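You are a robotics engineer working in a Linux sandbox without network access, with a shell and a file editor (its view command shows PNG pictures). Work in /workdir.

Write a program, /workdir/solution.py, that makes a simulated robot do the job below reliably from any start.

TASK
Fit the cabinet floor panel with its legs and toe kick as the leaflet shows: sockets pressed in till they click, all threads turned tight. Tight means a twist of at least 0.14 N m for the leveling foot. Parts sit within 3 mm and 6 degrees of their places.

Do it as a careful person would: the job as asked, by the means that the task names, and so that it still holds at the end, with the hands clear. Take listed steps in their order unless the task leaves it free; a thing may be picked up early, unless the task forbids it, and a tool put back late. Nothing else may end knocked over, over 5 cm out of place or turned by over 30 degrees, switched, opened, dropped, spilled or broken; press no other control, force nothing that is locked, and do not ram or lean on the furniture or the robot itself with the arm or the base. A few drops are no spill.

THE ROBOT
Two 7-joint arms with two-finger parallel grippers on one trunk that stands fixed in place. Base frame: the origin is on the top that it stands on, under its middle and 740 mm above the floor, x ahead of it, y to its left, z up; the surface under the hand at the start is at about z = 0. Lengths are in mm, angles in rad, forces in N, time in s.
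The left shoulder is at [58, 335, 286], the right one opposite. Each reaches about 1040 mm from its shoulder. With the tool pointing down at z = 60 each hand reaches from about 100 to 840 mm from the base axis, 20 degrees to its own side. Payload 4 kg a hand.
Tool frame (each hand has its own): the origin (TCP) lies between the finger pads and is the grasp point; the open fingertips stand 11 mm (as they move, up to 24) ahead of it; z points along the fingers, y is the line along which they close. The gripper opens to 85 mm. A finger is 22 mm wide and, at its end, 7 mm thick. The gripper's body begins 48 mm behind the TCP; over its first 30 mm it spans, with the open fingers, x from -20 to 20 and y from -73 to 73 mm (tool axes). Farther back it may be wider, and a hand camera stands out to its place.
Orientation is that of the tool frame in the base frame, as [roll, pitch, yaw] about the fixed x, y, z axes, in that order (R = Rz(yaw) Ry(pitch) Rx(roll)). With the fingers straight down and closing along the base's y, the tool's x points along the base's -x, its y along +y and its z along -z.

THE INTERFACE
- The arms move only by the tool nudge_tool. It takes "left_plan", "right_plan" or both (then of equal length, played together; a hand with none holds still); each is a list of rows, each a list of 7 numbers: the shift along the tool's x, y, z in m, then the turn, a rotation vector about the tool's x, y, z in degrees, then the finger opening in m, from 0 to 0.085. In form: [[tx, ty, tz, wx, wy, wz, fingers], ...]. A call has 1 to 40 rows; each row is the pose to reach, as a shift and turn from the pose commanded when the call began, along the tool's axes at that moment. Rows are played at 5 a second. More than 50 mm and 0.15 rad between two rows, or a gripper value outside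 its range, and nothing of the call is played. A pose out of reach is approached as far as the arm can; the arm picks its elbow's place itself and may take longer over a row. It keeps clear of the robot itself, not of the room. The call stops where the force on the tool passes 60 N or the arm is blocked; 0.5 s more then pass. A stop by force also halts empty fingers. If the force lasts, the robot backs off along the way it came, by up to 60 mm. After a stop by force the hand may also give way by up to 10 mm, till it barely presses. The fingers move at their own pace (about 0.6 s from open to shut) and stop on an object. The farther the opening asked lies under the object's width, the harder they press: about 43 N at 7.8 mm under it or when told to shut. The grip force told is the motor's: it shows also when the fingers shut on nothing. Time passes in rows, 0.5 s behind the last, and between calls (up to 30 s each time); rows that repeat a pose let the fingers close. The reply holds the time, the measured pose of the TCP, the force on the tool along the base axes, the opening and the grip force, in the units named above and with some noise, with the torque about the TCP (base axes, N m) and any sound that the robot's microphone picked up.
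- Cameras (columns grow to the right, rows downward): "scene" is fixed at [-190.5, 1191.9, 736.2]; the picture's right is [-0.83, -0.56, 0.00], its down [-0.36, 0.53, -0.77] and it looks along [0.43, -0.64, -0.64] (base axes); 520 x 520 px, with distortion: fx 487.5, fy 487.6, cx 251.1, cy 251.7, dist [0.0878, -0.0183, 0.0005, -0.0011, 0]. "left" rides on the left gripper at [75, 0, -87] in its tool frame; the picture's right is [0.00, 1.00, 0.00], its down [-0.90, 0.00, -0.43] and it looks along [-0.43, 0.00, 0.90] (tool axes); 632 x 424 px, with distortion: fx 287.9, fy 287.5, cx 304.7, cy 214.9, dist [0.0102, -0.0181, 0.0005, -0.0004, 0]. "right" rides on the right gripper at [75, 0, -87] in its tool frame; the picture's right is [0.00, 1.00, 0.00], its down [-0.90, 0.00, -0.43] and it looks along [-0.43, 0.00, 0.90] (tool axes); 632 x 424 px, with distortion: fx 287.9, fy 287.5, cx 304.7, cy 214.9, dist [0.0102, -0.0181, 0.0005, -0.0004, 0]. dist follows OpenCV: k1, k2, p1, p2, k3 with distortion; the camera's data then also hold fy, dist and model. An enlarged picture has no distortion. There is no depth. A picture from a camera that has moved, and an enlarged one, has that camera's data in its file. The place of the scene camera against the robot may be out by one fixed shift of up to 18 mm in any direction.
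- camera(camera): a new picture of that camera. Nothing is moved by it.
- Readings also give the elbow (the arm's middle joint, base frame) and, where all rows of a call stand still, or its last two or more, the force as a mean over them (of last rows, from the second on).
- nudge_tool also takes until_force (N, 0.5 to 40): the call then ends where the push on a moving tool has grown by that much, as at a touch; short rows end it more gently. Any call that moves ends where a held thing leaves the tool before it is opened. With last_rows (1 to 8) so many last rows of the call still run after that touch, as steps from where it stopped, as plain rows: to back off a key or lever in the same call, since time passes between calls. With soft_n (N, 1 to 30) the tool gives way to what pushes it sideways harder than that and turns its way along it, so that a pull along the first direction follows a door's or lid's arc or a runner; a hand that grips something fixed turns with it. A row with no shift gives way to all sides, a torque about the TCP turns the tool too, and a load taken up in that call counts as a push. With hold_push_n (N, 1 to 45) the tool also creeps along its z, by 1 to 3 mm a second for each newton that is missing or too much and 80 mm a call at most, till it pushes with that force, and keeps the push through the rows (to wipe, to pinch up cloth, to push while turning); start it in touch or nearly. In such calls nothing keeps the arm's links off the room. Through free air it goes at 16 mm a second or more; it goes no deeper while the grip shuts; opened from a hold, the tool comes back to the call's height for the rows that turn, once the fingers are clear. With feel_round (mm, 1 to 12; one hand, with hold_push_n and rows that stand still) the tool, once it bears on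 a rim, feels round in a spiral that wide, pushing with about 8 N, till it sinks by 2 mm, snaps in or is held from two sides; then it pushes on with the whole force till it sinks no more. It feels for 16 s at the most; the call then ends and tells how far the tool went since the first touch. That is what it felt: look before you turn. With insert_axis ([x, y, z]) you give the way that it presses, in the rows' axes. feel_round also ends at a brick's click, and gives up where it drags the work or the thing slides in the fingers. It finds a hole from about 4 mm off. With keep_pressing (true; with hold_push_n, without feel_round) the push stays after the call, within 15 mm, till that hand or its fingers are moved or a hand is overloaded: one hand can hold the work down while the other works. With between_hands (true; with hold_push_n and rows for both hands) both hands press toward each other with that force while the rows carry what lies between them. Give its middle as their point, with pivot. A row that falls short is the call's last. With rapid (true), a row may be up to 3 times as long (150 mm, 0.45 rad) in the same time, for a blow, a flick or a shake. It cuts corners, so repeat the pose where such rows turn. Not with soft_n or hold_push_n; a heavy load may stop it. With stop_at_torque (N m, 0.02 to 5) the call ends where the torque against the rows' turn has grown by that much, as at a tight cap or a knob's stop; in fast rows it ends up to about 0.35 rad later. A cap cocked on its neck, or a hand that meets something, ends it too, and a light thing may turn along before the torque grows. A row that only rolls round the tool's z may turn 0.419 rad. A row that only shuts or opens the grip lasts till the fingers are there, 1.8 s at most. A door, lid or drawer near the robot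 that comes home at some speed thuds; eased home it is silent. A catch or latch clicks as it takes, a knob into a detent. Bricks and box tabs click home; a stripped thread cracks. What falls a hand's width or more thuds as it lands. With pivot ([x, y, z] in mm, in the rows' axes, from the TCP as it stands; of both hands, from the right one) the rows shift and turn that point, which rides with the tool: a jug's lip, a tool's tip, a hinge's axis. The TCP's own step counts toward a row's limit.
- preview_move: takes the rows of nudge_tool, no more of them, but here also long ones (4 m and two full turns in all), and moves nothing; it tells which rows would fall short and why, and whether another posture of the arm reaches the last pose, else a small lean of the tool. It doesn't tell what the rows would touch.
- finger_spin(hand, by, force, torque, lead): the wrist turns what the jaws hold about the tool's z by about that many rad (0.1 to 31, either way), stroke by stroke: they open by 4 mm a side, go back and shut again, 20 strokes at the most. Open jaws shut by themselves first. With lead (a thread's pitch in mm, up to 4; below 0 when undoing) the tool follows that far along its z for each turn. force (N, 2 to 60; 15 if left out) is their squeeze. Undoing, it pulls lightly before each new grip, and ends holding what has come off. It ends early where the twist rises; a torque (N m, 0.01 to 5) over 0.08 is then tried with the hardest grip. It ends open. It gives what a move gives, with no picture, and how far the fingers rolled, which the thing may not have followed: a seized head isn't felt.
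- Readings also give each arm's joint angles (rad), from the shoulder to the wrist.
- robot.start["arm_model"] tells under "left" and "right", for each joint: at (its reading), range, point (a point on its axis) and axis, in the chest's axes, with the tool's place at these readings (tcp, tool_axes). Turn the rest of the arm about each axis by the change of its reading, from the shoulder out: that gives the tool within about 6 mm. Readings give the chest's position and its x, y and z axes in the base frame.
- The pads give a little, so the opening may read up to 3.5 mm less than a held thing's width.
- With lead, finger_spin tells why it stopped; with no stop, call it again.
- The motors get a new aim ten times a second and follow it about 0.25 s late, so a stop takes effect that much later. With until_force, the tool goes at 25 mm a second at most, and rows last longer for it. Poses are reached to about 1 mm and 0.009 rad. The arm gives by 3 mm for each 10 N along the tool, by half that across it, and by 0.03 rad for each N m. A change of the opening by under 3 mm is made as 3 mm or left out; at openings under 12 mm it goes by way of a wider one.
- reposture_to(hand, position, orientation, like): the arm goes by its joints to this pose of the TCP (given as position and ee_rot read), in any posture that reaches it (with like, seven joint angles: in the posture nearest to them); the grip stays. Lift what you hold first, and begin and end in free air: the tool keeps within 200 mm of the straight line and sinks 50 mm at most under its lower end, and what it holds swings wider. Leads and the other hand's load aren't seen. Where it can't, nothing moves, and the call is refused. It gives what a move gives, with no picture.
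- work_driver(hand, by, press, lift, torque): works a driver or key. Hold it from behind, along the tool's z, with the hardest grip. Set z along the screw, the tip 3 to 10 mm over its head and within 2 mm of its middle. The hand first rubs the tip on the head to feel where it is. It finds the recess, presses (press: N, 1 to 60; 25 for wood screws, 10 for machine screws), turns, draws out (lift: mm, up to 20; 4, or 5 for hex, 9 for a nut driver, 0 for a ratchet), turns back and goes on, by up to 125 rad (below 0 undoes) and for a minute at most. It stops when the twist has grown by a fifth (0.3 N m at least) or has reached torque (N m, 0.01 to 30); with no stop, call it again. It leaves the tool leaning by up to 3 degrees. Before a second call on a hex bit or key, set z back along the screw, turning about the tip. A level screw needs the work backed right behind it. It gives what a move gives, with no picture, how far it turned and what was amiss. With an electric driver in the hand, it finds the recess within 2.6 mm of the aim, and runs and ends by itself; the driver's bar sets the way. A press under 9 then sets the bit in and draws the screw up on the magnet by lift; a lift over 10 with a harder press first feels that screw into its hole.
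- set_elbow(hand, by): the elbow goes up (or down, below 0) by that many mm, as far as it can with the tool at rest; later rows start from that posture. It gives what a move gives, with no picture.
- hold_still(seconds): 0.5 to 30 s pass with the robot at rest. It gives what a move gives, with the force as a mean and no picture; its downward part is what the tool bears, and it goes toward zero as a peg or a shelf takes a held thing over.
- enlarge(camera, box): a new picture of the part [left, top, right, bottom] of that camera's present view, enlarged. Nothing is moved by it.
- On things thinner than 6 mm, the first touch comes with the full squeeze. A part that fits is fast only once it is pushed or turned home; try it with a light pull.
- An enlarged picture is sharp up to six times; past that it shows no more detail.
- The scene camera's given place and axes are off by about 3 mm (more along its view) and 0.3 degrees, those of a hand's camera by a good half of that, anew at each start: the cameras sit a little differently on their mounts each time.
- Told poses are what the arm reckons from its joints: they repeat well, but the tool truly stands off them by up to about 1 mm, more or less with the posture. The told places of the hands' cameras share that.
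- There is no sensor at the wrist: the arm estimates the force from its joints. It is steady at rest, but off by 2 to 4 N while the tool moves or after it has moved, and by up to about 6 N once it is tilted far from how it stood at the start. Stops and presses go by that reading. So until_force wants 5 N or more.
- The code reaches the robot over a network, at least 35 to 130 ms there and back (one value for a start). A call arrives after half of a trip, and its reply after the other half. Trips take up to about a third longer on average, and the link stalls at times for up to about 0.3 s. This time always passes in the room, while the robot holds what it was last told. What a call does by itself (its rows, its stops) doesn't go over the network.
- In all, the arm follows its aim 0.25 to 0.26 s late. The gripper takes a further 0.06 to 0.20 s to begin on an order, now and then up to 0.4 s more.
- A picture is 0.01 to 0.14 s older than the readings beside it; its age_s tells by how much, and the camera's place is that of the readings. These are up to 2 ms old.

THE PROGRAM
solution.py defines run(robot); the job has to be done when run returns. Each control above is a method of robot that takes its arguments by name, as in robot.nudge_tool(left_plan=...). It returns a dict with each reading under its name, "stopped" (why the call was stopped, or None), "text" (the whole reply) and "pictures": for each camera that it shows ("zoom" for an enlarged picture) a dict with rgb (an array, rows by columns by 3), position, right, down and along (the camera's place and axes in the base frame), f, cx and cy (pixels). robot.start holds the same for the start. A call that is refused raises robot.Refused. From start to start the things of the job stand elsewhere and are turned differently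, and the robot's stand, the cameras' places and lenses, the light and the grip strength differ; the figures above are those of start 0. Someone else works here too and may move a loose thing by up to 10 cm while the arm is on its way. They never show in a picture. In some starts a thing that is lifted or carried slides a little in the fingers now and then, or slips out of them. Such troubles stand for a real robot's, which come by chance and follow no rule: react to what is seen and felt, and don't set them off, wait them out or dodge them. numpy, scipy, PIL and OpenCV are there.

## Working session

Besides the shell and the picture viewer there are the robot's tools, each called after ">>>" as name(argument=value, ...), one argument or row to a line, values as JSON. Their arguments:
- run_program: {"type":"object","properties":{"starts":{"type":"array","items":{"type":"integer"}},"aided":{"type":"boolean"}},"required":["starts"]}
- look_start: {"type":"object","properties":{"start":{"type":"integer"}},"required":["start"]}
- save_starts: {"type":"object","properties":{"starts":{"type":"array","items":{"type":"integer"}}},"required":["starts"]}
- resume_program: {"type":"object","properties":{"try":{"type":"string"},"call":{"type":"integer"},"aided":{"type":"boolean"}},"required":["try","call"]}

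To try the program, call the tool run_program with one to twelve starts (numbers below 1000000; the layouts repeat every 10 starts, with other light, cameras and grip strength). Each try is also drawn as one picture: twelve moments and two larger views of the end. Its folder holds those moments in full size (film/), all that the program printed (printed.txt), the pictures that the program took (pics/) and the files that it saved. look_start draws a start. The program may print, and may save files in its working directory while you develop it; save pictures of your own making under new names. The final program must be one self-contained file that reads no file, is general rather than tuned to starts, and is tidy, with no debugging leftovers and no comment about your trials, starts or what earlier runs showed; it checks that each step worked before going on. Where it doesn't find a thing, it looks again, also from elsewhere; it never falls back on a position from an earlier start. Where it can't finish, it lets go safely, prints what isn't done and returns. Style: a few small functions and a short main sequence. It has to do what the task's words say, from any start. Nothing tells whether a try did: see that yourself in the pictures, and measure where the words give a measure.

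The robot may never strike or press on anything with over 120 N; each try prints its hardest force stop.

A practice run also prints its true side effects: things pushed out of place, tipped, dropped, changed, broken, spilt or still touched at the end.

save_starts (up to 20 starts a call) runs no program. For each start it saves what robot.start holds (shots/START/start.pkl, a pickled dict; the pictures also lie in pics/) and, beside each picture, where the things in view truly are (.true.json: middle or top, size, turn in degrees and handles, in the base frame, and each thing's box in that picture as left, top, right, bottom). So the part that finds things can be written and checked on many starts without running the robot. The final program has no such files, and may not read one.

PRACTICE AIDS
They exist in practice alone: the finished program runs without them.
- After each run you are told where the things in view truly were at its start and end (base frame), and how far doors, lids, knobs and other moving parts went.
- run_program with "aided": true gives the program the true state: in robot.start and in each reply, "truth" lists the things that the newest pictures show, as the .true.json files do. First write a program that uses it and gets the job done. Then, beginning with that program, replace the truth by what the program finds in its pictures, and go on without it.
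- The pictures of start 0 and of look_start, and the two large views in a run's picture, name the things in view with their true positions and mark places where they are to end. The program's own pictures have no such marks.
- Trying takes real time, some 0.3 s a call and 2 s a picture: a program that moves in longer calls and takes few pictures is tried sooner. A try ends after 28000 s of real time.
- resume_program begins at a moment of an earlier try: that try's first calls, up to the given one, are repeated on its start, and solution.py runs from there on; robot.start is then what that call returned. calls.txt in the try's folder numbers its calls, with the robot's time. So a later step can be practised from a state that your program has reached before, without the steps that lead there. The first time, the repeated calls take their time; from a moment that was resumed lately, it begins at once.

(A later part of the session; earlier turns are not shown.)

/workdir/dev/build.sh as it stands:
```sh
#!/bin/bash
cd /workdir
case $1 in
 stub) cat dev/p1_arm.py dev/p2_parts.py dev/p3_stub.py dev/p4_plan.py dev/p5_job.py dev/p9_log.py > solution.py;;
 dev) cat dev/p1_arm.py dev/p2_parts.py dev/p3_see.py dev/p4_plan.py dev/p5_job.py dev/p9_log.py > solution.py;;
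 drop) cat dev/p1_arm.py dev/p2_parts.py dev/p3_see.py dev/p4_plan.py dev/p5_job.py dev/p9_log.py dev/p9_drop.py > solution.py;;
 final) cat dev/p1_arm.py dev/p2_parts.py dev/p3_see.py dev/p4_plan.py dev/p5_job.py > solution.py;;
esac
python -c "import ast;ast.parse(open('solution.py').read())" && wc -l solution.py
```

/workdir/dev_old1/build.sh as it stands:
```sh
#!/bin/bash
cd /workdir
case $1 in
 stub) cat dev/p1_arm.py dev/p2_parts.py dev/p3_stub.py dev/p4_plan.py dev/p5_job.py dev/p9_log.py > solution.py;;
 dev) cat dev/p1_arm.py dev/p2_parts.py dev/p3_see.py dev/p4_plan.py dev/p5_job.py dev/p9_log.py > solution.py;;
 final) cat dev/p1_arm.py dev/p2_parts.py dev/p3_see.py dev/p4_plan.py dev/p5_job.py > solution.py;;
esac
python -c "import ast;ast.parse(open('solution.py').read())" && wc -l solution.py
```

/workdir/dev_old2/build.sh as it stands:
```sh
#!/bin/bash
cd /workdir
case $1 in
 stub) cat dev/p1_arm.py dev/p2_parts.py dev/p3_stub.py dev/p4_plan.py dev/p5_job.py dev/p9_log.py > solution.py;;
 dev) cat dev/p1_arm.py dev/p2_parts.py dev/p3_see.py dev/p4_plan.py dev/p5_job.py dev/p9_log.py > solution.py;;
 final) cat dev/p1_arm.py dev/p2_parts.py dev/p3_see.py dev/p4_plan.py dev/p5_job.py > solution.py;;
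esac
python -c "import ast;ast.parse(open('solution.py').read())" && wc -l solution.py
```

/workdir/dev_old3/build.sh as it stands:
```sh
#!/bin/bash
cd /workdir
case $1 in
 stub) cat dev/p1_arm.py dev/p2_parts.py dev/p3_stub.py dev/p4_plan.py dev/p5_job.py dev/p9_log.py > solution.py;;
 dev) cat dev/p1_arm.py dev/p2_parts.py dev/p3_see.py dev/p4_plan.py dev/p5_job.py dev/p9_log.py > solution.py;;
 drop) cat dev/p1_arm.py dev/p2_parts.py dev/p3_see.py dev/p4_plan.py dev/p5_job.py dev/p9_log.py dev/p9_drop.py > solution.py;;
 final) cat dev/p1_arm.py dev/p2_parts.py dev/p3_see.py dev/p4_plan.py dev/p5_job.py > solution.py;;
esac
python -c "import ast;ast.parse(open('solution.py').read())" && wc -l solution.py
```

```bash
cd /workdir/dev; cat p5_job.py p9_log.py p9_drop.py; cat story.sh
```

```text
# ---------------------------------------------------------------- the steps

ATTEMPTS = 20


def feel_down(hand, p, R, force=7):
    """Sinks slowly toward p; tells whether something was touched on the way."""
    hand.move(p, R, step=5, until_force=force, may_stop=True)
    return hand.stopped


def ease_off(hand, beyond=0):
    """Rises until the hand no longer presses."""
    for _ in range(2):
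        if hand.push > 5:
            hand.move(hand.p + ((hand.push - 2) / 2.7 + beyond) * UP, may_stop=True)


def let_go(hand):
    hand.load = None
    ease_off(hand)
    hand.move(opening=hand.gap + SPARE)
    hand.move(hand.p + 60 * UP)


def sight(picture, thing, tolerance):
    """The thing as a close picture shows it, or None if it is not there."""
    fit, seen = refine([picture], thing, tolerance + 5)
    return seen if fit > CLOSE_FIT and norm(seen.p - thing.p) < tolerance else None


def sight_hole(job, hand, hole):
    """Looks at what is on top at a hole; gives how far that is off its known place, or None."""
    station = job.station(hole, job.holes[hole])
    seen = sight(Picture(hand), station, 8)
    if seen is None:
        return None
    job.holes[hole] = at_height(seen.p, 0)
    return seen.p - station.p


def pick(job, thing, grasp):
    """Goes to a thing, looking at it from afar and from near, grips it and lifts it."""
    hand, seen, p, R = grasp.hand, thing, grasp.p, grasp.R
    travel(job, hand, view_for_picking(p, R), R)
    hand.move(opening=grasp.width + SPARE)
    # A fallen thing may be half hidden from here, and be held less deep or across a narrower place than planned.
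    fallen = bool(thing.tilt)
    for near in (False, True):
        if near:
            hand.move(p - 50 * R.apply(UP), R, step=25)
        found = sight(Picture(hand), seen, 5 if near or fallen else 16)
        if not (found or fallen):
            raise Retry(f"a {thing.kind.name} is not where it was seen")
        seen = found or seen
        p, R = grasp.p + seen.p - thing.p, turn(seen.yaw - thing.yaw) * grasp.R
    if feel_down(hand, p, R, force=12) and norm(hand.p - p) > 14 * fallen:
        raise Retry(f"the fingers met something on the way to a {thing.kind.name}")
    narrowest = 8 if fallen else grasp.width - 4.5
    hand.move(opening=narrowest - 8)
    if not narrowest < hand.gap < grasp.width + 2.5:
        raise Retry(f"the fingers did not shut on a {thing.kind.name}")
    balls = thing.kind.balls
    hand.load = np.column_stack([R.inv().apply(seen.point(balls[:, :3]) - p), balls[:, 3]])
    hand.taken_with = replace(grasp, p=p, R=R)
    hand.move(hand.p + 70 * UP, step=25)


def set_down(job, grasp):
    """Lowers the held thing until it stands, and lets go."""
    travel(job, grasp.hand, grasp.p + 60 * UP, grasp.R)
    feel_down(grasp.hand, grasp.p - 45 * UP, grasp.R)
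    let_go(grasp.hand)


def lower(hand, p, R, rim):
    """Lowers the held thing to p, feeling round if it lands on a rim that much higher; tells whether it went in."""
    stuck = p[2] + min(0.7 * rim, 30)
    hand.move(p + (rim + 45) * UP, R, step=30)
    hand.move(p + (rim + 12) * UP, R, step=20)
    hand.clicked = False
    feel_down(hand, p - 15 * UP, R, force=8)
    for _ in range(1 + (rim > 10)):
        if hand.p[2] > stuck and not hand.clicked:
            hand.press(10, 3, feel_round=4)
    return hand.p[2] < stuck


def insert(job, kind, hole, grasp):
    """Puts the held part into its place. A foot's seat is too shallow to feel; screwing it down is its check."""
    hand, R = grasp.hand, grasp.R
    travel(job, hand, view_for_placing(grasp.p, R, grasp.lean), R)
    offset = sight_hole(job, hand, hole)
    if offset is None:
        raise Retry(f"the place for a {kind.name} is not where it was seen")
    p = grasp.p + offset
    went_in = lower(hand, p, R, kind.rim - kind.seat)
    if kind is SOCKET:
        hand.press(45, 10)
        went_in = hand.clicked or hand.p[2] < p[2] + 1
    if not went_in and kind is not FOOT:
        raise Retry(f"a {kind.name} did not go home")
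    job.stacks[hole] += 1
    let_go(hand)


def fit_part(job, kind):
    part, hole, take, put = plan_part(job, kind)
    if not job.begun:
        job.begun, job.homes, job.stand = True, [other.p for other in job.loose], job.kick
    job.loose.remove(part)
    pick(job, part, take)
    if hole is None:
        set_down(job, put)
        raise Retry(f"a {kind.name} was set down to be gripped anew")
    insert(job, kind, hole, put)


def fit_kick(job):
    """Slides the kick's clips down over the front legs."""
    take, put = plan_kick(job)
    hand = take.hand
    pick(job, job.kick, take)
    travel(job, hand, put.p + 120 * UP, put.R)
    if not lower(hand, put.p, put.R, KICK_RIM):
        raise Retry("the toe kick did not slide down")
    job.kick, job.kick_fitted = job.kick_place(), True
    let_go(hand)


def stroke(start, top, angle, force):
    """Presses the fingertips on a foot's top, turns it and comes back clear of it; gives the top's height."""
    hand, tips, downward = start.hand, fingertips(start.lean), start.R.inv().apply(-UP)
    turns = np.linspace(0, angle, int(np.ceil(angle / 8)) + 1)[:, None] * downward
    pressing = np.vstack([np.zeros((force // 10, 3)), turns])
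    hand.move(start.p + (top - FOOT_TOP) * UP, start.R, may_stop=True)
    hand.play(0 * pressing, pressing, may_stop=True, hold_push_n=force, insert_axis=downward.tolist(),
              pivot=tips.tolist())
    top = (hand.p + hand.R.apply(tips))[2]
    ease_off(hand, beyond=5)
    hand.play(0 * turns, -turns, may_stop=True, pivot=tips.tolist())
    return top


def screw_down(start, angle):
    """Turns a foot until it sinks no more, then tight; gives the top's height.

    The leg is loose in its socket, so only the push keeps it from turning along. Hence the last stroke presses hard,
    and a push on the spot sets the leg straight again.
    """
    top = (start.hand.p + start.hand.R.apply(fingertips(start.lean)))[2]
    per_turn = int(np.ceil(300 / angle))
    for force in (15, 30):
        tops = [np.inf] * per_turn + [top]
        while tops[-1 - per_turn] - top > PITCH / 3 and top > FOOT_TOP - 4:
            top = stroke(start, top, angle, force)
            tops.append(top)
        if top < FOOT_TOP + 2:
            break
    if abs(top - FOOT_TOP) < 3:
        stroke(start, top, 64, 45)
        stroke(start, top, 0, 45)
    return top


def tighten(job, hole):
    start, angle = plan_strokes(job, hole)
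    hand, top = start.hand, np.nan
    travel(job, hand, start.p + 75 * UP, start.R)
    offset = sight_hole(job, hand, hole)
    if offset is not None:
        start.p += offset
        hand.move(start.p + (FOOT_TRAVEL + 15) * UP, start.R, opening=TIPS_OPENING, step=20)
        if feel_down(hand, start.p - 4 * UP, start.R):
            top = screw_down(start, angle)
        hand.move(hand.p + 60 * UP)
    if abs(top - FOOT_TOP) < 3:
        job.tight.add(hole)
        return
    if not FOOT_TOP < top < FOOT_TOP + FOOT_TRAVEL - 2:
        job.stacks[hole] -= 1
    raise Retry("a foot did not run down its thread")


def next_step(job):
    """Does the next thing in the leaflet's order; tells whether there was one."""
    level = min(job.stacks)
    loose_feet = [i for i, n in enumerate(job.stacks) if n == len(KINDS) and i not in job.tight]
    if level == KINDS.index(FOOT) and not job.kick_fitted:
        fit_kick(job)
    elif loose_feet:
        tighten(job, loose_feet[0])
    elif level < len(KINDS):
        fit_part(job, KINDS[level])
    else:
        return False
    return True


def free_hands(job):
    """Puts back whatever is held and takes the hands up, clear of the work."""
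    for hand in job.hands:
        if hand.load is not None:
            hand.move(hand.p + 70 * UP, step=25)
            set_down(job, hand.taken_with)
        elif not hand.parked:
            let_go(hand)


def withdraw(job):
    for _ in range(3):
        with suppress(Retry):
            free_hands(job)
            park(job, job.hands)
            return


def report(job):
    undone = [f"{job.wanted(kind)} x {kind.name} to fit" for kind in KINDS if job.wanted(kind)]
    undone += ["the toe kick to fit"] * (not job.kick_fitted)
    undone += [f"{4 - len(job.tight)} x foot to tighten"] * (len(job.tight) < 4)
    print(f"Not done: {', '.join(undone)}." if undone else "Done.")


def run(robot):
    job = Job([Hand(robot, "right"), Hand(robot, "left")])
    for _ in range(ATTEMPTS):
        try:
            free_hands(job)
            survey(job)
            while next_step(job):
                pass
            break
        except Retry as trouble:
            print(f"Looking again: {trouble}.")
        except GiveUp as trouble:
            print(f"Giving up: {trouble}.")
            break
    withdraw(job)
    report(job)


# ---- logging for development
import time as _time, pickle as _pickle, inspect as _inspect
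np.set_printoptions(precision=1, suppress=True, linewidth=200)
_NOW, _N, _TRUTH = [0], [0], {}
def _log(*a): open('log.txt', 'a').write(f'[{_NOW[0]:.0f}] ' + ' '.join(map(str, a)) + '\n')
_read = Hand.read
def _logged_read(self, reply, may_stop=False):
    _NOW[0] = reply['time']
    try:
        _read(self, reply, may_stop)
    finally:
        who = [f.function for f in _inspect.stack(0)[1:6] if f.function not in ('play', '_w')]
        extra = [l[:110] for l in reply.get('text', '').split('\n') if l and not l.startswith(('left', 'right', 'chest', 'time'))]
        open('moves.txt', 'a').write(f"{reply['time']:7.1f} {self.name[0]} {'<'.join(who):44s} p{self.p} F{np.array(reply[self.name + '_wrist_force'])} Tz {reply[self.name + '_torque'][2]} gap {self.gap} {reply[self.name + '_grip_force']} q{self.q} {extra}\n")
Hand.read = _logged_read
_init = Picture.__init__
def _logged_init(self, hand):
    class _Cam:
        def camera(_, camera):
            r = robot.camera(camera=camera)
            d = dict(r['pictures'][camera])
            tag = [f.function for f in _inspect.stack(0)[2:11] if f.function in ('sweep', 'measure', 'examine', 'pick', 'insert', 'tighten')][0]
            d.update(truth=r.get('truth', []), tcp=hand.p.copy(), R=hand.R.as_matrix(), gap=hand.gap, hand=hand.name, shift=hand.camera_shift.copy())
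            _N[0] += 1
            _pickle.dump(d, open(f'd{_N[0]:03d}_{tag}.pkl', 'wb'))
            _TRUTH['last'] = d['truth']
            return r
    robot, hand.robot = hand.robot, _Cam()
    try:
        _init(self, hand)
    finally:
        hand.robot = robot
Picture.__init__ = _logged_init
def _wrap(name, show):
    f = globals()[name]
    def _w(*a, **k):
        r = f(*a, **k)
        text = show(a, r)
        if text: _log(name, text)
        return r
    globals()[name] = _w
_g = lambda g: f'{g.hand.name} yaw {bearing(g.R.apply([0, 1, 0])) - 90:.0f} lean {g.lean} cost {g.cost:.1f}'
_p = lambda t: t and f'{t.kind.name}{t.p}' + (f' yaw {t.yaw:.1f} tilt {t.tilt}' if t.tilt or t.kind is KICK else '')
_wrap('plan_part', lambda a, r: f'{_p(r[0])} {_g(r[2])} -> {r[1]} {r[3].p} {_g(r[3])}')
_wrap('plan_kick', lambda a, r: f'{_g(r[0])} -> {_g(r[1])}')
_wrap('plan_strokes', lambda a, r: f'{_g(r[0])} {r[1]}')
_wrap('screw_down', lambda a, r: f'top {r:.1f}')
_wrap('lower', lambda a, r: f'{r} off {a[0].p - a[1]}')
_wrap('measure', lambda a, r: f'{a[1].name} {a[1].measured} {a[1].camera_shift} panel {a[0].panel.p} {a[0].panel.yaw:.1f}')
_wrap('find_kick', lambda a, r: f'{_p(r)}')
_wrap('guess_parts', lambda a, r: f'd{_N[0]:03d} ' + ', '.join(f'{f:.2f} {_p(t)}' for f, t in r[:6]))
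_wrap('examine', lambda a, r: f'd{_N[0]:03d} {r[0]:.2f} {_p(r[1])}')
_wrap('find_parts', lambda a, r: f'{len(a[0].loose)} missing {[k.name for k in a[0].missing()]}')
def _truth(tag, hand):
    r = hand.robot.camera(camera='scene')
    ts = [t for t in r.get('truth', []) if t['name'] in ('leg socket', 'cabinet leg', 'leveling foot', 'toe kick') and t['tilt'] > 5]
    _log('truth', tag, [(t['name'], [round(v) for v in t['centre']], t['tilt']) for t in ts])
_print = print
def print(*a):
    _log('PRINT', *a)
    if not a[0].startswith('Looking'): _print(*a)
_wrap('refine', lambda a, r: len(a[0]) == 1 and f'd{_N[0]:03d} {r[0]:.2f} {_p(r[1])} moved {(r[1].p - a[1].p)[:2]}')
def _rel(job, hole):
    o = {t['name']: t for t in _TRUTH['last'] if norm(np.array(t['centre'][:2]) - job.holes[hole][:2]) < 15}
    f, l = o.get('leveling foot'), o.get('cabinet leg')
    return f and l and ((f['yaw'] - l['yaw']) % 360, f['foot_top_z'], f['tilt'], l['tilt'])
_tighten, _screw = tighten, screw_down
def tighten(job, hole):
    aided = 'truth' in job.hands[0].robot.start
    def _w(start, angle):
        _TRUTH['before'], _TRUTH['hand'] = aided and _rel(job, hole), start.hand
        return _screw(start, angle)
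    globals()['screw_down'] = _w
    _tighten(job, hole)
    if aided:
        hand = _TRUTH['hand']
        _TRUTH['last'] = hand.robot.camera(camera=hand.name)['truth']
        _log('thread', _TRUTH['before'], '->', _rel(job, hole))


# ---- own test drops for development
ATTEMPTS = 24
_insert, _pick, _DROP = insert, pick, {}
def _test_drop(job, hand, key, goal, goal_R):
    if not _DROP:
        rng = np.random.default_rng(int(hand.robot.start['pictures']['scene']['rgb'].sum()) + _SEED)
        _DROP.update(rng=rng, at={(k.name, int(rng.integers(4))) for k in KINDS} | {('toe kick', int(rng.integers(2)))})
    if key not in _DROP['at']:
        return
    _DROP['at'].remove(key)
    rng = _DROP['rng']
    f = rng.uniform(0.05, 0.95)
    way = at_height(goal - hand.p, 0)
    p = at_height(hand.p + f * way, 230 if key[0] == 'toe kick' else 190)
    R = hand.R * Rotation.from_rotvec(f * (hand.R.inv() * goal_R).as_rotvec()) if key[0] == 'toe kick' else hand.R if f < 0.5 else goal_R
    R = Rotation.from_rotvec(rng.normal(0, 2 if key[0] == 'toe kick' else 6, 3) * [1, 1, 0], degrees=True) * R
    if np.isfinite(hand.strain(p, R)):
        travel(job, hand, p, R)
        hand.load = None
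        hand.move(hand.p + way / norm(way) * rng.uniform(20, 60), opening=hand.gap + 12, step=rng.uniform(8, 25), may_stop=True)
        hand.robot.hold_still(seconds=3)
        _log('DROP', key[0], hand.p)
        _truth('after drop', hand)
        raise Retry(f'test drop of a {key[0]}')
def insert(job, kind, hole, grasp):
    _test_drop(job, grasp.hand, (kind.name, 4 - job.wanted(kind)), grasp.p, grasp.R)
    _insert(job, kind, hole, grasp)
def pick(job, thing, grasp):
    put = plan_kick(job)[1] if thing.kind is KICK else None
    _pick(job, thing, grasp)
    if put:
        _test_drop(job, grasp.hand, ('toe kick', 0), put.p, put.R)
_SEED = 0
#!/bin/bash
# story.sh run : short story of each try
for d in /workdir/runs/$1_*; do echo -n "$(basename $d): "; grep -hE "PRINT|truth" $d/log.txt | sed -E "s/PRINT (Looking again: )?//; s/truth after drop //; s/ was set down to be gripped anew/ regrip/; s/test drop of a/TD/; s/'(cabinet|leg|leveling|toe) /'/g; s/ is not where it was seen/ moved?/; s/a part slipped out of the fingers/SLIP/; s/\] a /] /; s/[']//g" | tr '\n' ' ' | cut -c1-${2:-700}; echo; done
```

```bash
cd /workdir; dev/build.sh final; grep -vE "refine|guess_parts" runs/027_start39/log.txt | awk -F'[][]' '$2>950' | cut -c1-190 | head -70
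```

```text
1110 solution.py
[1032] screw_down top 131.6
[1033] thread (177.0, [113.0, 145.0], 0, 0) -> (177.0, [99.0, 131.0], 0, 0)
[1033] plan_part foot[ 325.9 -277.2   -0. ] right yaw -165 lean 0 cost 1.5 -> 0 [304.2  86.5 150. ] right yaw -180 lean 0 cost 4.7
[1056] DROP foot [ 316.5 -116.4  189.8]
[1056] truth after drop [('leveling foot', [370, -223, 16], 180)]
[1056] PRINT Looking again: test drop of a foot.
[1116] examine d114 0.79 foot[ 370.8 -221.1    0. ] yaw 0.0 tilt 180
[1116] find_parts 3 missing []
[1116] plan_part foot[ 370.8 -221.1    0. ] yaw 0.0 tilt 180 right yaw -255 lean -40 cost 21.6 -> None [178.3 186.3  22.1] right yaw -180 lean 70 cost 93.3
[1152] PRINT Looking again: the right arm found no way.
[1219] examine d126 0.79 foot[ 370.  -221.5    0. ] yaw 0.0 tilt 180
[1219] find_parts 3 missing []
[1219] plan_part foot[ 370.  -221.5    0. ] yaw 0.0 tilt 180 left yaw -180 lean 60 cost 80.0 -> None [416.8 311.2  27.2] left yaw -90 lean -40 cost 87.5
[1272] PRINT Looking again: a foot was set down to be gripped anew.
[1332] examine d138 0.88 foot[407.5 308.8  -0. ] yaw 261.5 tilt 66
[1332] find_parts 3 missing []
[1354] measure right True [ 1.2  0.1 -5.2] panel [416.1   3.1   0. ] -78.0
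[1377] measure left True [ 1.1  1.6 -3.7] panel [416.6   2.5   0. ] -77.9
[1377] plan_part foot[407.5 308.8  -0. ] yaw 261.5 tilt 66 left yaw 82 lean -30 cost 15.1 -> None [411.4  -0.5  54.4] left yaw -150 lean 30 cost 21.0
[1420] PRINT Looking again: a foot was set down to be gripped anew.
[1485] examine d154 0.92 foot[408.   13.1  19. ]
[1485] find_parts 3 missing []
[1485] plan_part foot[408.   13.1  19. ] right yaw -165 lean 0 cost 0.3 -> 0 [330.1  91.4 150. ] right yaw -150 lean 0 cost 0.7
[1508] lower True off [ 0.4 -0.9  0.1]
[1510] plan_strokes right yaw -42 lean 0 cost 1.9 160
[1658] screw_down top 131.9
[1659] thread (167.0, [113.0, 145.0], 0, 0) -> (166.0, [99.0, 131.0], 0, 0)
[1659] plan_part foot[ 275.  -373.8    0. ] right yaw -195 lean -8 cost 3.2 -> 1 [ 375.5 -113.2  149.9] right yaw -150 lean -8 cost 3.2
[1679] lower True off [0.9 0.6 1. ]
[1681] plan_strokes right yaw -65 lean 0 cost 1.9 160
[1826] screw_down top 132.1
[1826] thread (331.0, [113.0, 145.0], 0, 0) -> (332.0, [99.0, 131.0], 0, 0)
[1826] plan_part foot[ 618.6 -311.2    0. ] right yaw -255 lean -8 cost 6.9 -> 3 [511.3 -83.9 149.9] right yaw -15 lean -8 cost 8.9
[1863] lower True off [0.2 0.6 1.3]
[1865] plan_strokes right yaw -102 lean 8 cost 9.2 100
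[2059] screw_down top 133.8
[2060] thread (355.0, [113.0, 145.0], 0, 0) -> (355.0, [99.0, 131.0], 0, 0)
[2067] PRINT Done.
```

```bash
cd /workdir; awk '$1>1116 && $1<1290' runs/027_start39/moves.txt | sed -E 's/ +/ /g' | cut -c1-230 | head -60
```

```text
 1116.3 r jump<go_round<travel<look_from<look_round p[ 371.5 -220.9 239.8] F[ 0.8 0.5 -0.4] Tz 0.04 gap 78.1 0.0 q[ 0.3 0.1 -0. 2. 0. 1.1 1.6] []
 1136.2 r jump<go_round<travel<pick<pick p[ 399.4 -328.1 170.1] F[-0.2 -0.4 0.1] Tz -0.1 gap 78.1 0.0 q[-0.4 0.6 0. 1.9 -0.5 1.3 -0.5] []
 1137.2 r move<go_round<travel<pick p[ 400.2 -328. 149.5] F[ 0.1 -1.5 1. ] Tz -0.1 gap 78.1 0.1 q[-0.4 0.6 0. 1.9 -0.5 1.2 -0.5] []
 1138.1 r move<pick<pick<fit_part p[ 400.1 -327.7 149.4] F[ 0.1 -1.4 1.3] Tz -0.09 gap 66.1 0.0 q[-0.4 0.6 0. 1.9 -0.5 1.2 -0.5] []
 1139.8 r move<pick<pick<fit_part p[ 380.2 -259.7 65.1] F[ 0.2 -1.9 0.9] Tz 0.07 gap 66.1 0.0 q[-0.4 0.7 -0.1 2. -0.7 0.9 -0.4] []
 1142.4 r move<feel_down<pick<pick p[ 371.9 -229.8 27.4] F[ 0. -3. 0.6] Tz 0.04 gap 66.1 0.0 q[-0.3 0.8 -0.1 2.1 -0.8 0.8 -0.3] []
 1143.9 r move<pick<pick<fit_part p[ 371.5 -229.3 27.5] F[ 0.2 -3.1 0.1] Tz -0.01 gap 50.1 39.8 q[-0.3 0.8 -0.1 2.1 -0.8 0.7 -0.3] []
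 1145.0 r move<pick<pick<fit_part p[ 370.9 -229.5 97.9] F[ 0.2 -1.2 -1. ] Tz 0.05 gap 50.1 38.9 q[-0.3 0.6 -0.1 2.1 -0.7 0.9 -0.5] []
 1146.4 r move<go_round<travel<set_down p[ 370.9 -230.1 239.7] F[ 0. -1.6 -0.2] Tz -0.23 gap 50.1 39.9 q[-0.3 0.3 -0. 2. -0.6 1.3 -0.8] []
 1150.0 r jump<jump<go_round<travel<set_down p[ 319.3 -159. 171.7] F[-0.3 -0.4 -0.8] Tz 0.0 gap 50.1 39.7 q[ 0.8 0.6 -0. 1.7 0.2 1.4 -1.6] []
 1152.1 r jump<jump<jump<go_round<travel p[325.3 -16.1 191.6] F[-1.4 -0.3 -0.9] Tz 0.05 gap 50.1 39.8 q[ 1.4 0.7 0. 1.6 0.7 1.5 -2. ] []
 1153.3 r move<free_hands<run<<module> p[325.6 -16.8 262.3] F[-0.1 -0.8 -1.3] Tz -0.13 gap 50.1 40.3 q[ 1.4 0.6 0. 1.5 0.7 1.6 -1.9] []
 1158.4 r jump<go_round<travel<set_down<free_hands p[ 371.3 -229.4 199.9] F[-0.2 -1.1 -0.2] Tz -0.07 gap 50.1 39.4 q[-0.2 0.4 0. 2. -0.7 1.2 -0.7] []
 1159.6 r move<go_round<travel<set_down p[ 371.7 -229.5 86.7] F[-0.3 -1.2 1.9] Tz 0.0 gap 50.1 39.6 q[-0.3 0.7 -0. 2.1 -0.8 0.9 -0.4] []
 1163.0 r move<feel_down<set_down<free_hands p[ 371.8 -230.1 27.5] F[ 0.4 -2.1 1.7] Tz 0.0 gap 50.1 40.1 q[-0.3 0.8 -0.1 2.1 -0.8 0.8 -0.3] ['stopped in row 14 (right hand): the force on the tool changed by as much as was asked; t
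 1163.9 r move<let_go<set_down<free_hands p[ 371.8 -230.1 27.4] F[ 0.3 -2. 0.5] Tz 0.0 gap 66.4 0.1 q[-0.3 0.8 -0.1 2.1 -0.8 0.8 -0.3] []
 1164.8 r move<let_go<set_down<free_hands p[ 371.8 -229.7 87.6] F[-0.5 -1.2 -0.8] Tz -0.29 gap 66.4 0.0 q[-0.3 0.7 -0. 2.1 -0.8 0.9 -0.4] []
 1166.0 r move<go_round<travel<look_from p[ 372.1 -229.9 170.3] F[ 0.2 -0.4 -0.6] Tz -0.13 gap 66.4 0.1 q[-0.2 0.5 0. 2. -0.7 1.1 -0.6] []
 1171.5 r jump<go_round<travel<look_from<sweep p[ 329.5 -105.1 399.8] F[ 1.2 0. -1.3] Tz -0.15 gap 66.4 0.1 q[ 0.6 0.1 -0.1 1.5 0. 1.6 -2.3] []
 1174.5 r jump<go_round<travel<look_from<sweep p[ 329.8 -345.5 400.3] F[ 1.6 0.9 -0.5] Tz -0.08 gap 66.4 0.0 q[-0.1 -0.1 0. 1.7 -0. 1.6 -1.5] []
 1177.3 r jump<go_round<travel<look_from<sweep p[ 330. -585.3 400.1] F[ 1.1 1. -0.2] Tz -0.01 gap 66.4 0.1 q[-0.8 0.1 -0. 1.4 -0. 1.6 -0.8] []
 1180.3 r jump<go_round<travel<look_from<sweep p[ 330.2 -825.1 400.1] F[1.4 0.1 0.6] Tz 0.07 gap 66.4 0.0 q[-1.1 0.7 0.1 0.6 -0. 1.9 -0.5] []
 1183.1 r jump<go_round<park<travel<look_from p[ 130.1 -740. 380.1] F[ 1.2 -0.8 0. ] Tz -0.07 gap 66.4 0.1 q[-1.4 0.2 0. 1.3 -0. 1.6 0. ] []
 1190.3 l jump<go_round<travel<look_from<sweep p[329.7 105. 399.5] F[0.7 0.1 0.7] Tz 0.02 gap 26.0 0.1 q[ 0.6 0.1 -0.1 1.5 0. 1.6 -2.3] []
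 1193.3 l jump<go_round<travel<look_from<sweep p[329.2 344.7 400.4] F[ 0.6 -1.3 0.7] Tz -0.01 gap 26.0 0.1 q[-0.1 -0.1 0. 1.7 -0. 1.6 -1.5] []
 1196.1 l jump<go_round<travel<look_from<sweep p[330.2 585.4 399.9] F[-0.7 -1.7 0. ] Tz -0.09 gap 26.0 0.1 q[-0.8 0.1 0. 1.4 -0. 1.6 -0.8] []
 1199.0 l jump<go_round<travel<look_from<sweep p[329.6 825.5 400.2] F[-0.2 -1.3 0.6] Tz -0.06 gap 26.0 0.1 q[-1.1 0.7 0.1 0.6 -0. 1.9 -0.5] []
 1204.2 l jump<go_round<park<travel<look_from p[129.7 739.5 380.5] F[0.1 0.6 1.3] Tz -0.14 gap 26.0 0.1 q[-1.4 0.2 0. 1.3 -0. 1.6 0. ] []
 1209.4 r jump<go_round<travel<look_from<look_round p[ 370.6 -221.7 239.8] F[ 1. -1.2 0.1] Tz -0.08 gap 66.4 0.0 q[ 0.3 0.1 -0. 1.9 -0. 1.1 -1.6] []
 1219.2 r jump<go_round<travel<look_from<look_round p[ 370.6 -221.7 239.8] F[ 1.1 -0.1 -0.3] Tz -0.02 gap 66.4 0.1 q[ 0.3 0.1 -0.1 1.9 0. 1.1 1.6] []
 1236.3 r jump<go_round<park<travel<pick p[ 129.6 -740.4 380.3] F[ 1.9 -0.7 -0.2] Tz -0.14 gap 66.4 0.0 q[-1.4 0.2 -0. 1.3 -0. 1.6 0. ] []
 1247.0 l jump<go_round<travel<pick<pick p[ 220.7 -221.7 199.9] F[-0.1 -0.9 -1.7] Tz 0.22 gap 26.0 0.0 q[ 1.8 0.9 0. 1.4 1.1 1.4 -2.3] []
 1248.3 l move<go_round<travel<pick p[ 221.2 -220.8 103.8] F[-0.3 -1.4 -1. ] Tz 0.4 gap 26.0 0.1 q[ 1.8 1. 0. 1.4 1.1 1.3 -2.4] []
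 1249.4 l move<pick<pick<fit_part p[ 220.9 -221.2 104.1] F[-0.4 -1.2 -1. ] Tz 0.32 gap 66.1 0.1 q[ 1.8 1. 0. 1.4 1.1 1.3 -2.4] []
 1251.0 l move<pick<pick<fit_part p[ 313.2 -223.3 49.7] F[-6. -2.9 1.3] Tz 0.65 gap 66.1 0.3 q[ 1.6 1.1 0.1 1.4 1.2 1.1 -2.4] ['the left forearm leant on something, up to 23 N']
 1253.8 l move<feel_down<pick<pick p[ 358.2 -223.1 24. ] F[-5.1 -2.3 0.8] Tz 0.58 gap 66.1 0.6 q[ 1.6 1.2 0.1 1.4 1.2 1. -2.5] []
 1255.3 l move<pick<pick<fit_part p[ 358.4 -222.7 23. ] F[-4.2 -0.3 -0.9] Tz 0.46 gap 49.6 39.6 q[ 1.6 1.2 0.1 1.4 1.2 1. -2.5] []
 1256.6 l move<pick<pick<fit_part p[ 360.7 -221.6 92.9] F[ 0. -0.4 -2.3] Tz 0.09 gap 49.6 39.7 q[ 1.6 1. 0.1 1.5 1.2 1. -2.4] []
 1258.4 l move<go_round<travel<set_down p[ 361. -221.1 320.7] F[-0.3 -1. -2.9] Tz 0.24 gap 49.6 39.9 q[ 1.6 0.7 0.1 1.3 1.1 1.3 -1.9] []
 1264.8 l jump<go_round<travel<set_down<fit_part p[417.2 311.7 320.8] F[-0.6 -0.9 -1.8] Tz -0.21 gap 49.6 39.5 q[-0.4 0.3 0. 1.7 -0.6 1.5 -0.9] []
 1266.5 l move<go_round<travel<set_down p[415.6 311.4 85.7] F[-0.6 -0.9 1. ] Tz -0.18 gap 49.6 39.4 q[-0.5 0.7 -0. 2. -0.8 0.9 -0.5] []
 1269.7 l move<feel_down<set_down<fit_part p[416.4 311.6 34.2] F[-0.6 -1. -0.1] Tz 0.1 gap 49.6 39.6 q[-0.5 0.8 -0.1 2. -0.8 0.8 -0.4] ['stopped in row 13 (left hand): the force on the tool changed by as much as was asked; the com
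 1270.8 l move<let_go<set_down<fit_part p[416.2 311.7 34.3] F[-0.7 -0.5 -0.9] Tz 0.07 gap 66.1 0.1 q[-0.5 0.8 -0.1 2. -0.8 0.8 -0.4] []
 1271.8 l move<let_go<set_down<fit_part p[416.7 312.5 94.8] F[ 0.4 -0.3 -1.6] Tz -0.52 gap 66.1 0.1 q[-0.5 0.7 -0. 2. -0.8 1. -0.5] []
 1272.7 l move<let_go<free_hands<run p[415.7 312.1 93.6] F[ 0.1 -0.1 -1.2] Tz -0.48 gap 82.0 0.1 q[-0.5 0.7 -0. 2. -0.8 1. -0.5] []
 1273.6 l move<let_go<free_hands<run p[416.5 312.3 154.7] F[ 0.1 -1. -1.7] Tz -0.41 gap 82.0 0.0 q[-0.5 0.5 0. 2. -0.7 1.1 -0.6] []
 1274.4 l move<go_round<park<travel p[416.4 311.5 169.2] F[ 0.6 0.2 -1.7] Tz -0.35 gap 82.0 0.1 q[-0.5 0.5 0. 2. -0.7 1.1 -0.7] []
 1277.7 l jump<go_round<park<travel<look_from p[130. 740.2 380.2] F[ 0.8 -1.5 0.6] Tz -0.21 gap 82.0 0.1 q[-1.4 0.2 -0. 1.3 0. 1.6 0. ] []
 1285.0 r jump<go_round<travel<look_from<sweep p[ 330.2 -104.6 399.4] F[ 1.1 -0.6 -0.2] Tz -0.04 gap 66.4 0.0 q[ 0.6 0.1 -0.1 1.5 0. 1.6 -2.3] []
 1288.0 r jump<go_round<travel<look_from<sweep p[ 329.9 -345.5 400. ] F[ 0.7 1.6 -0.8] Tz 0.0 gap 66.4 0.0 q[ 0. -0.1 0.1 1.7 0. 1.6 -1.5] []
```

```bash
cd /workdir; grep -vE "refine|guess_parts" runs/027_start48/log.txt | cut -c1-200 | head -48; grep -h "leant\|struck\|hit" runs/02[57]_*/moves.txt | sed -E 's/ +/ /g' | cut -c1-220 | head
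```

```text
[53] find_kick toe kick[333.8 611.2   3. ] yaw -90.0 tilt 0
[53] find_parts 12 missing []
[76] measure right True [-0.9  1.7 -1.5] panel [309.2 377.6   0. ] -93.1
[101] measure left True [-0.2  1.1 -4.4] panel [308.5 377.1   0. ] -93.1
[101] plan_part socket[408.  781.7  -0. ] left yaw -135 lean 0 cost 2.2 -> 2 [390.  477.9  51. ] left yaw -150 lean 0 cost 0.0
[125] lower True off [0.2 0.1 1.3]
[132] plan_part socket[543.6 741.1  -0. ] left yaw -135 lean 0 cost 4.6 -> 3 [378.7 268.2  51. ] left yaw -195 lean 0 cost 0.0
[151] DROP socket [450.  466.7 191.1]
[151] truth after drop [('leg socket', [436, 538, 28], 54)]
[151] PRINT Looking again: test drop of a socket.
[196] find_kick toe kick[335.9 609.8   3. ] yaw -90.0 tilt 0
[218] examine d027 0.56 socket[436.  537.2   0. ] yaw 225.5 tilt 45
[218] find_parts 11 missing []
[218] plan_part socket[436.  537.2   0. ] yaw 225.5 tilt 45 left yaw -120 lean 0 cost 43.0 -> None [408.  781.7  30. ] left yaw -210 lean 0 cost 29.5
[251] PRINT Looking again: a socket was set down to be gripped anew.
[293] find_kick toe kick[321.2 675.    0. ] yaw -89.0 tilt 36
[315] examine d039 0.92 socket[428.  774.5  -0. ]
[336] examine d041 0.92 socket[220.  800.4  -0. ]
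[336] find_parts 11 missing []
[336] plan_part socket[220.  800.4  -0. ] left yaw -105 lean 0 cost 0.0 -> 3 [378.7 268.2  51. ] left yaw -195 lean 0 cost 0.0
[360] lower True off [0.3 0.  1.3]
[366] plan_part socket[140. 683.   0.] left yaw -15 lean -8 cost 10.3 -> 0 [249.4 486.6  51.8] left yaw -135 lean -8 cost 3.2
[390] lower True off [0.1 0.5 2. ]
[395] plan_part socket[428.  774.5  -0. ] left yaw -15 lean -16 cost 10.0 -> 1 [239.8 274.1  52.3] left yaw -210 lean -16 cost 6.4
[425] lower True off [ 0.9 -0.7  1.5]
[431] plan_part leg[253.5 162.1  -0. ] left yaw -225 lean 0 cost 0.0 -> 3 [377.3 266.1 100. ] left yaw -195 lean 0 cost 0.0
[449] lower True off [-0.3 -0.2  0.7]
[451] plan_part leg[404.6  16.5  -0. ] left yaw -225 lean 0 cost 0.0 -> 0 [247.6 484.  100. ] left yaw -135 lean 0 cost 0.0
[472] lower True off [-0.2 -0.1  0.4]
[474] plan_part leg[597.1  46.7  -0. ] left yaw -210 lean 0 cost 4.0 -> 2 [389.6 477.4 100. ] left yaw -150 lean 0 cost 0.0
[495] DROP leg [509.1 226.6 190.4]
[495] truth after drop [('cabinet leg', [493, 288, 16], 90), ('toe kick', [333, 663, 30], 90)]
[495] PRINT Looking again: test drop of a leg.
[540] find_kick toe kick[331.6 674.7   0. ] yaw -89.5 tilt 36
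[566] examine d068 0.67 leg[492.6 288.2  -0. ] yaw 94.0 tilt 90
[566] find_parts 6 missing []
[566] PRINT Giving up: a leg is out of reach.
[578] PRINT Not done: 2 x leg to fit, 4 x foot to fit, the toe kick to fit, 4 x foot to tighten.
 1251.0 l move<pick<pick<fit_part p[ 313.2 -223.3 49.7] F[-6. -2.9 1.3] Tz 0.65 gap 66.1 0.3 q[ 1.6 1.1 0.1 1.4 1.2 1.1 -2.4] ['the left forearm leant on something, up to 23 N']
```

```bash
cd /workdir; for f in runs/0*/log.txt; do awk -v f=$f '/plan_part|plan_kick/{n++; last=$2" "$3} /slipped/{print f, "pick#" n, $1, last}' $f; done | cut -c1-90; ls runs | cut -d_ -f1 | sort | uniq -c | tr '\n' ' '
```

```text
runs/026_start30/log.txt pick#3 [216] plan_part socket[229.2
runs/026_start30/log.txt pick#32 [3172] plan_part foot[
runs/026_start31/log.txt pick#16 [1146] plan_kick left
runs/026_start45/log.txt pick#12 [775] plan_part leg[
runs/026_start45/log.txt pick#21 [1454] plan_part foot[113.6
runs/026_start48/log.txt pick#3 [174] plan_part socket[228.9
runs/027_start30/log.txt pick#21 [1464] plan_part foot[231.4
runs/027_start31/log.txt pick#16 [1041] plan_kick left
runs/027_start31/log.txt pick#18 [1099] plan_kick left
runs/027_start31/log.txt pick#22 [1302] plan_part foot[
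runs/027_start33/log.txt pick#6 [476] plan_part socket[279.6
runs/027_start37/log.txt pick#2 [270] plan_part socket[254.2
      1 002       1 003       1 004       1 005       1 006       1 007       1 008       1 009       1 010       1 011       1 012       1 013       1 014       1 015       1 016       1 017       1 018       1 019       1 020       3 021      10 022       2 023       1 024      12 025      10 026      10 027 
```

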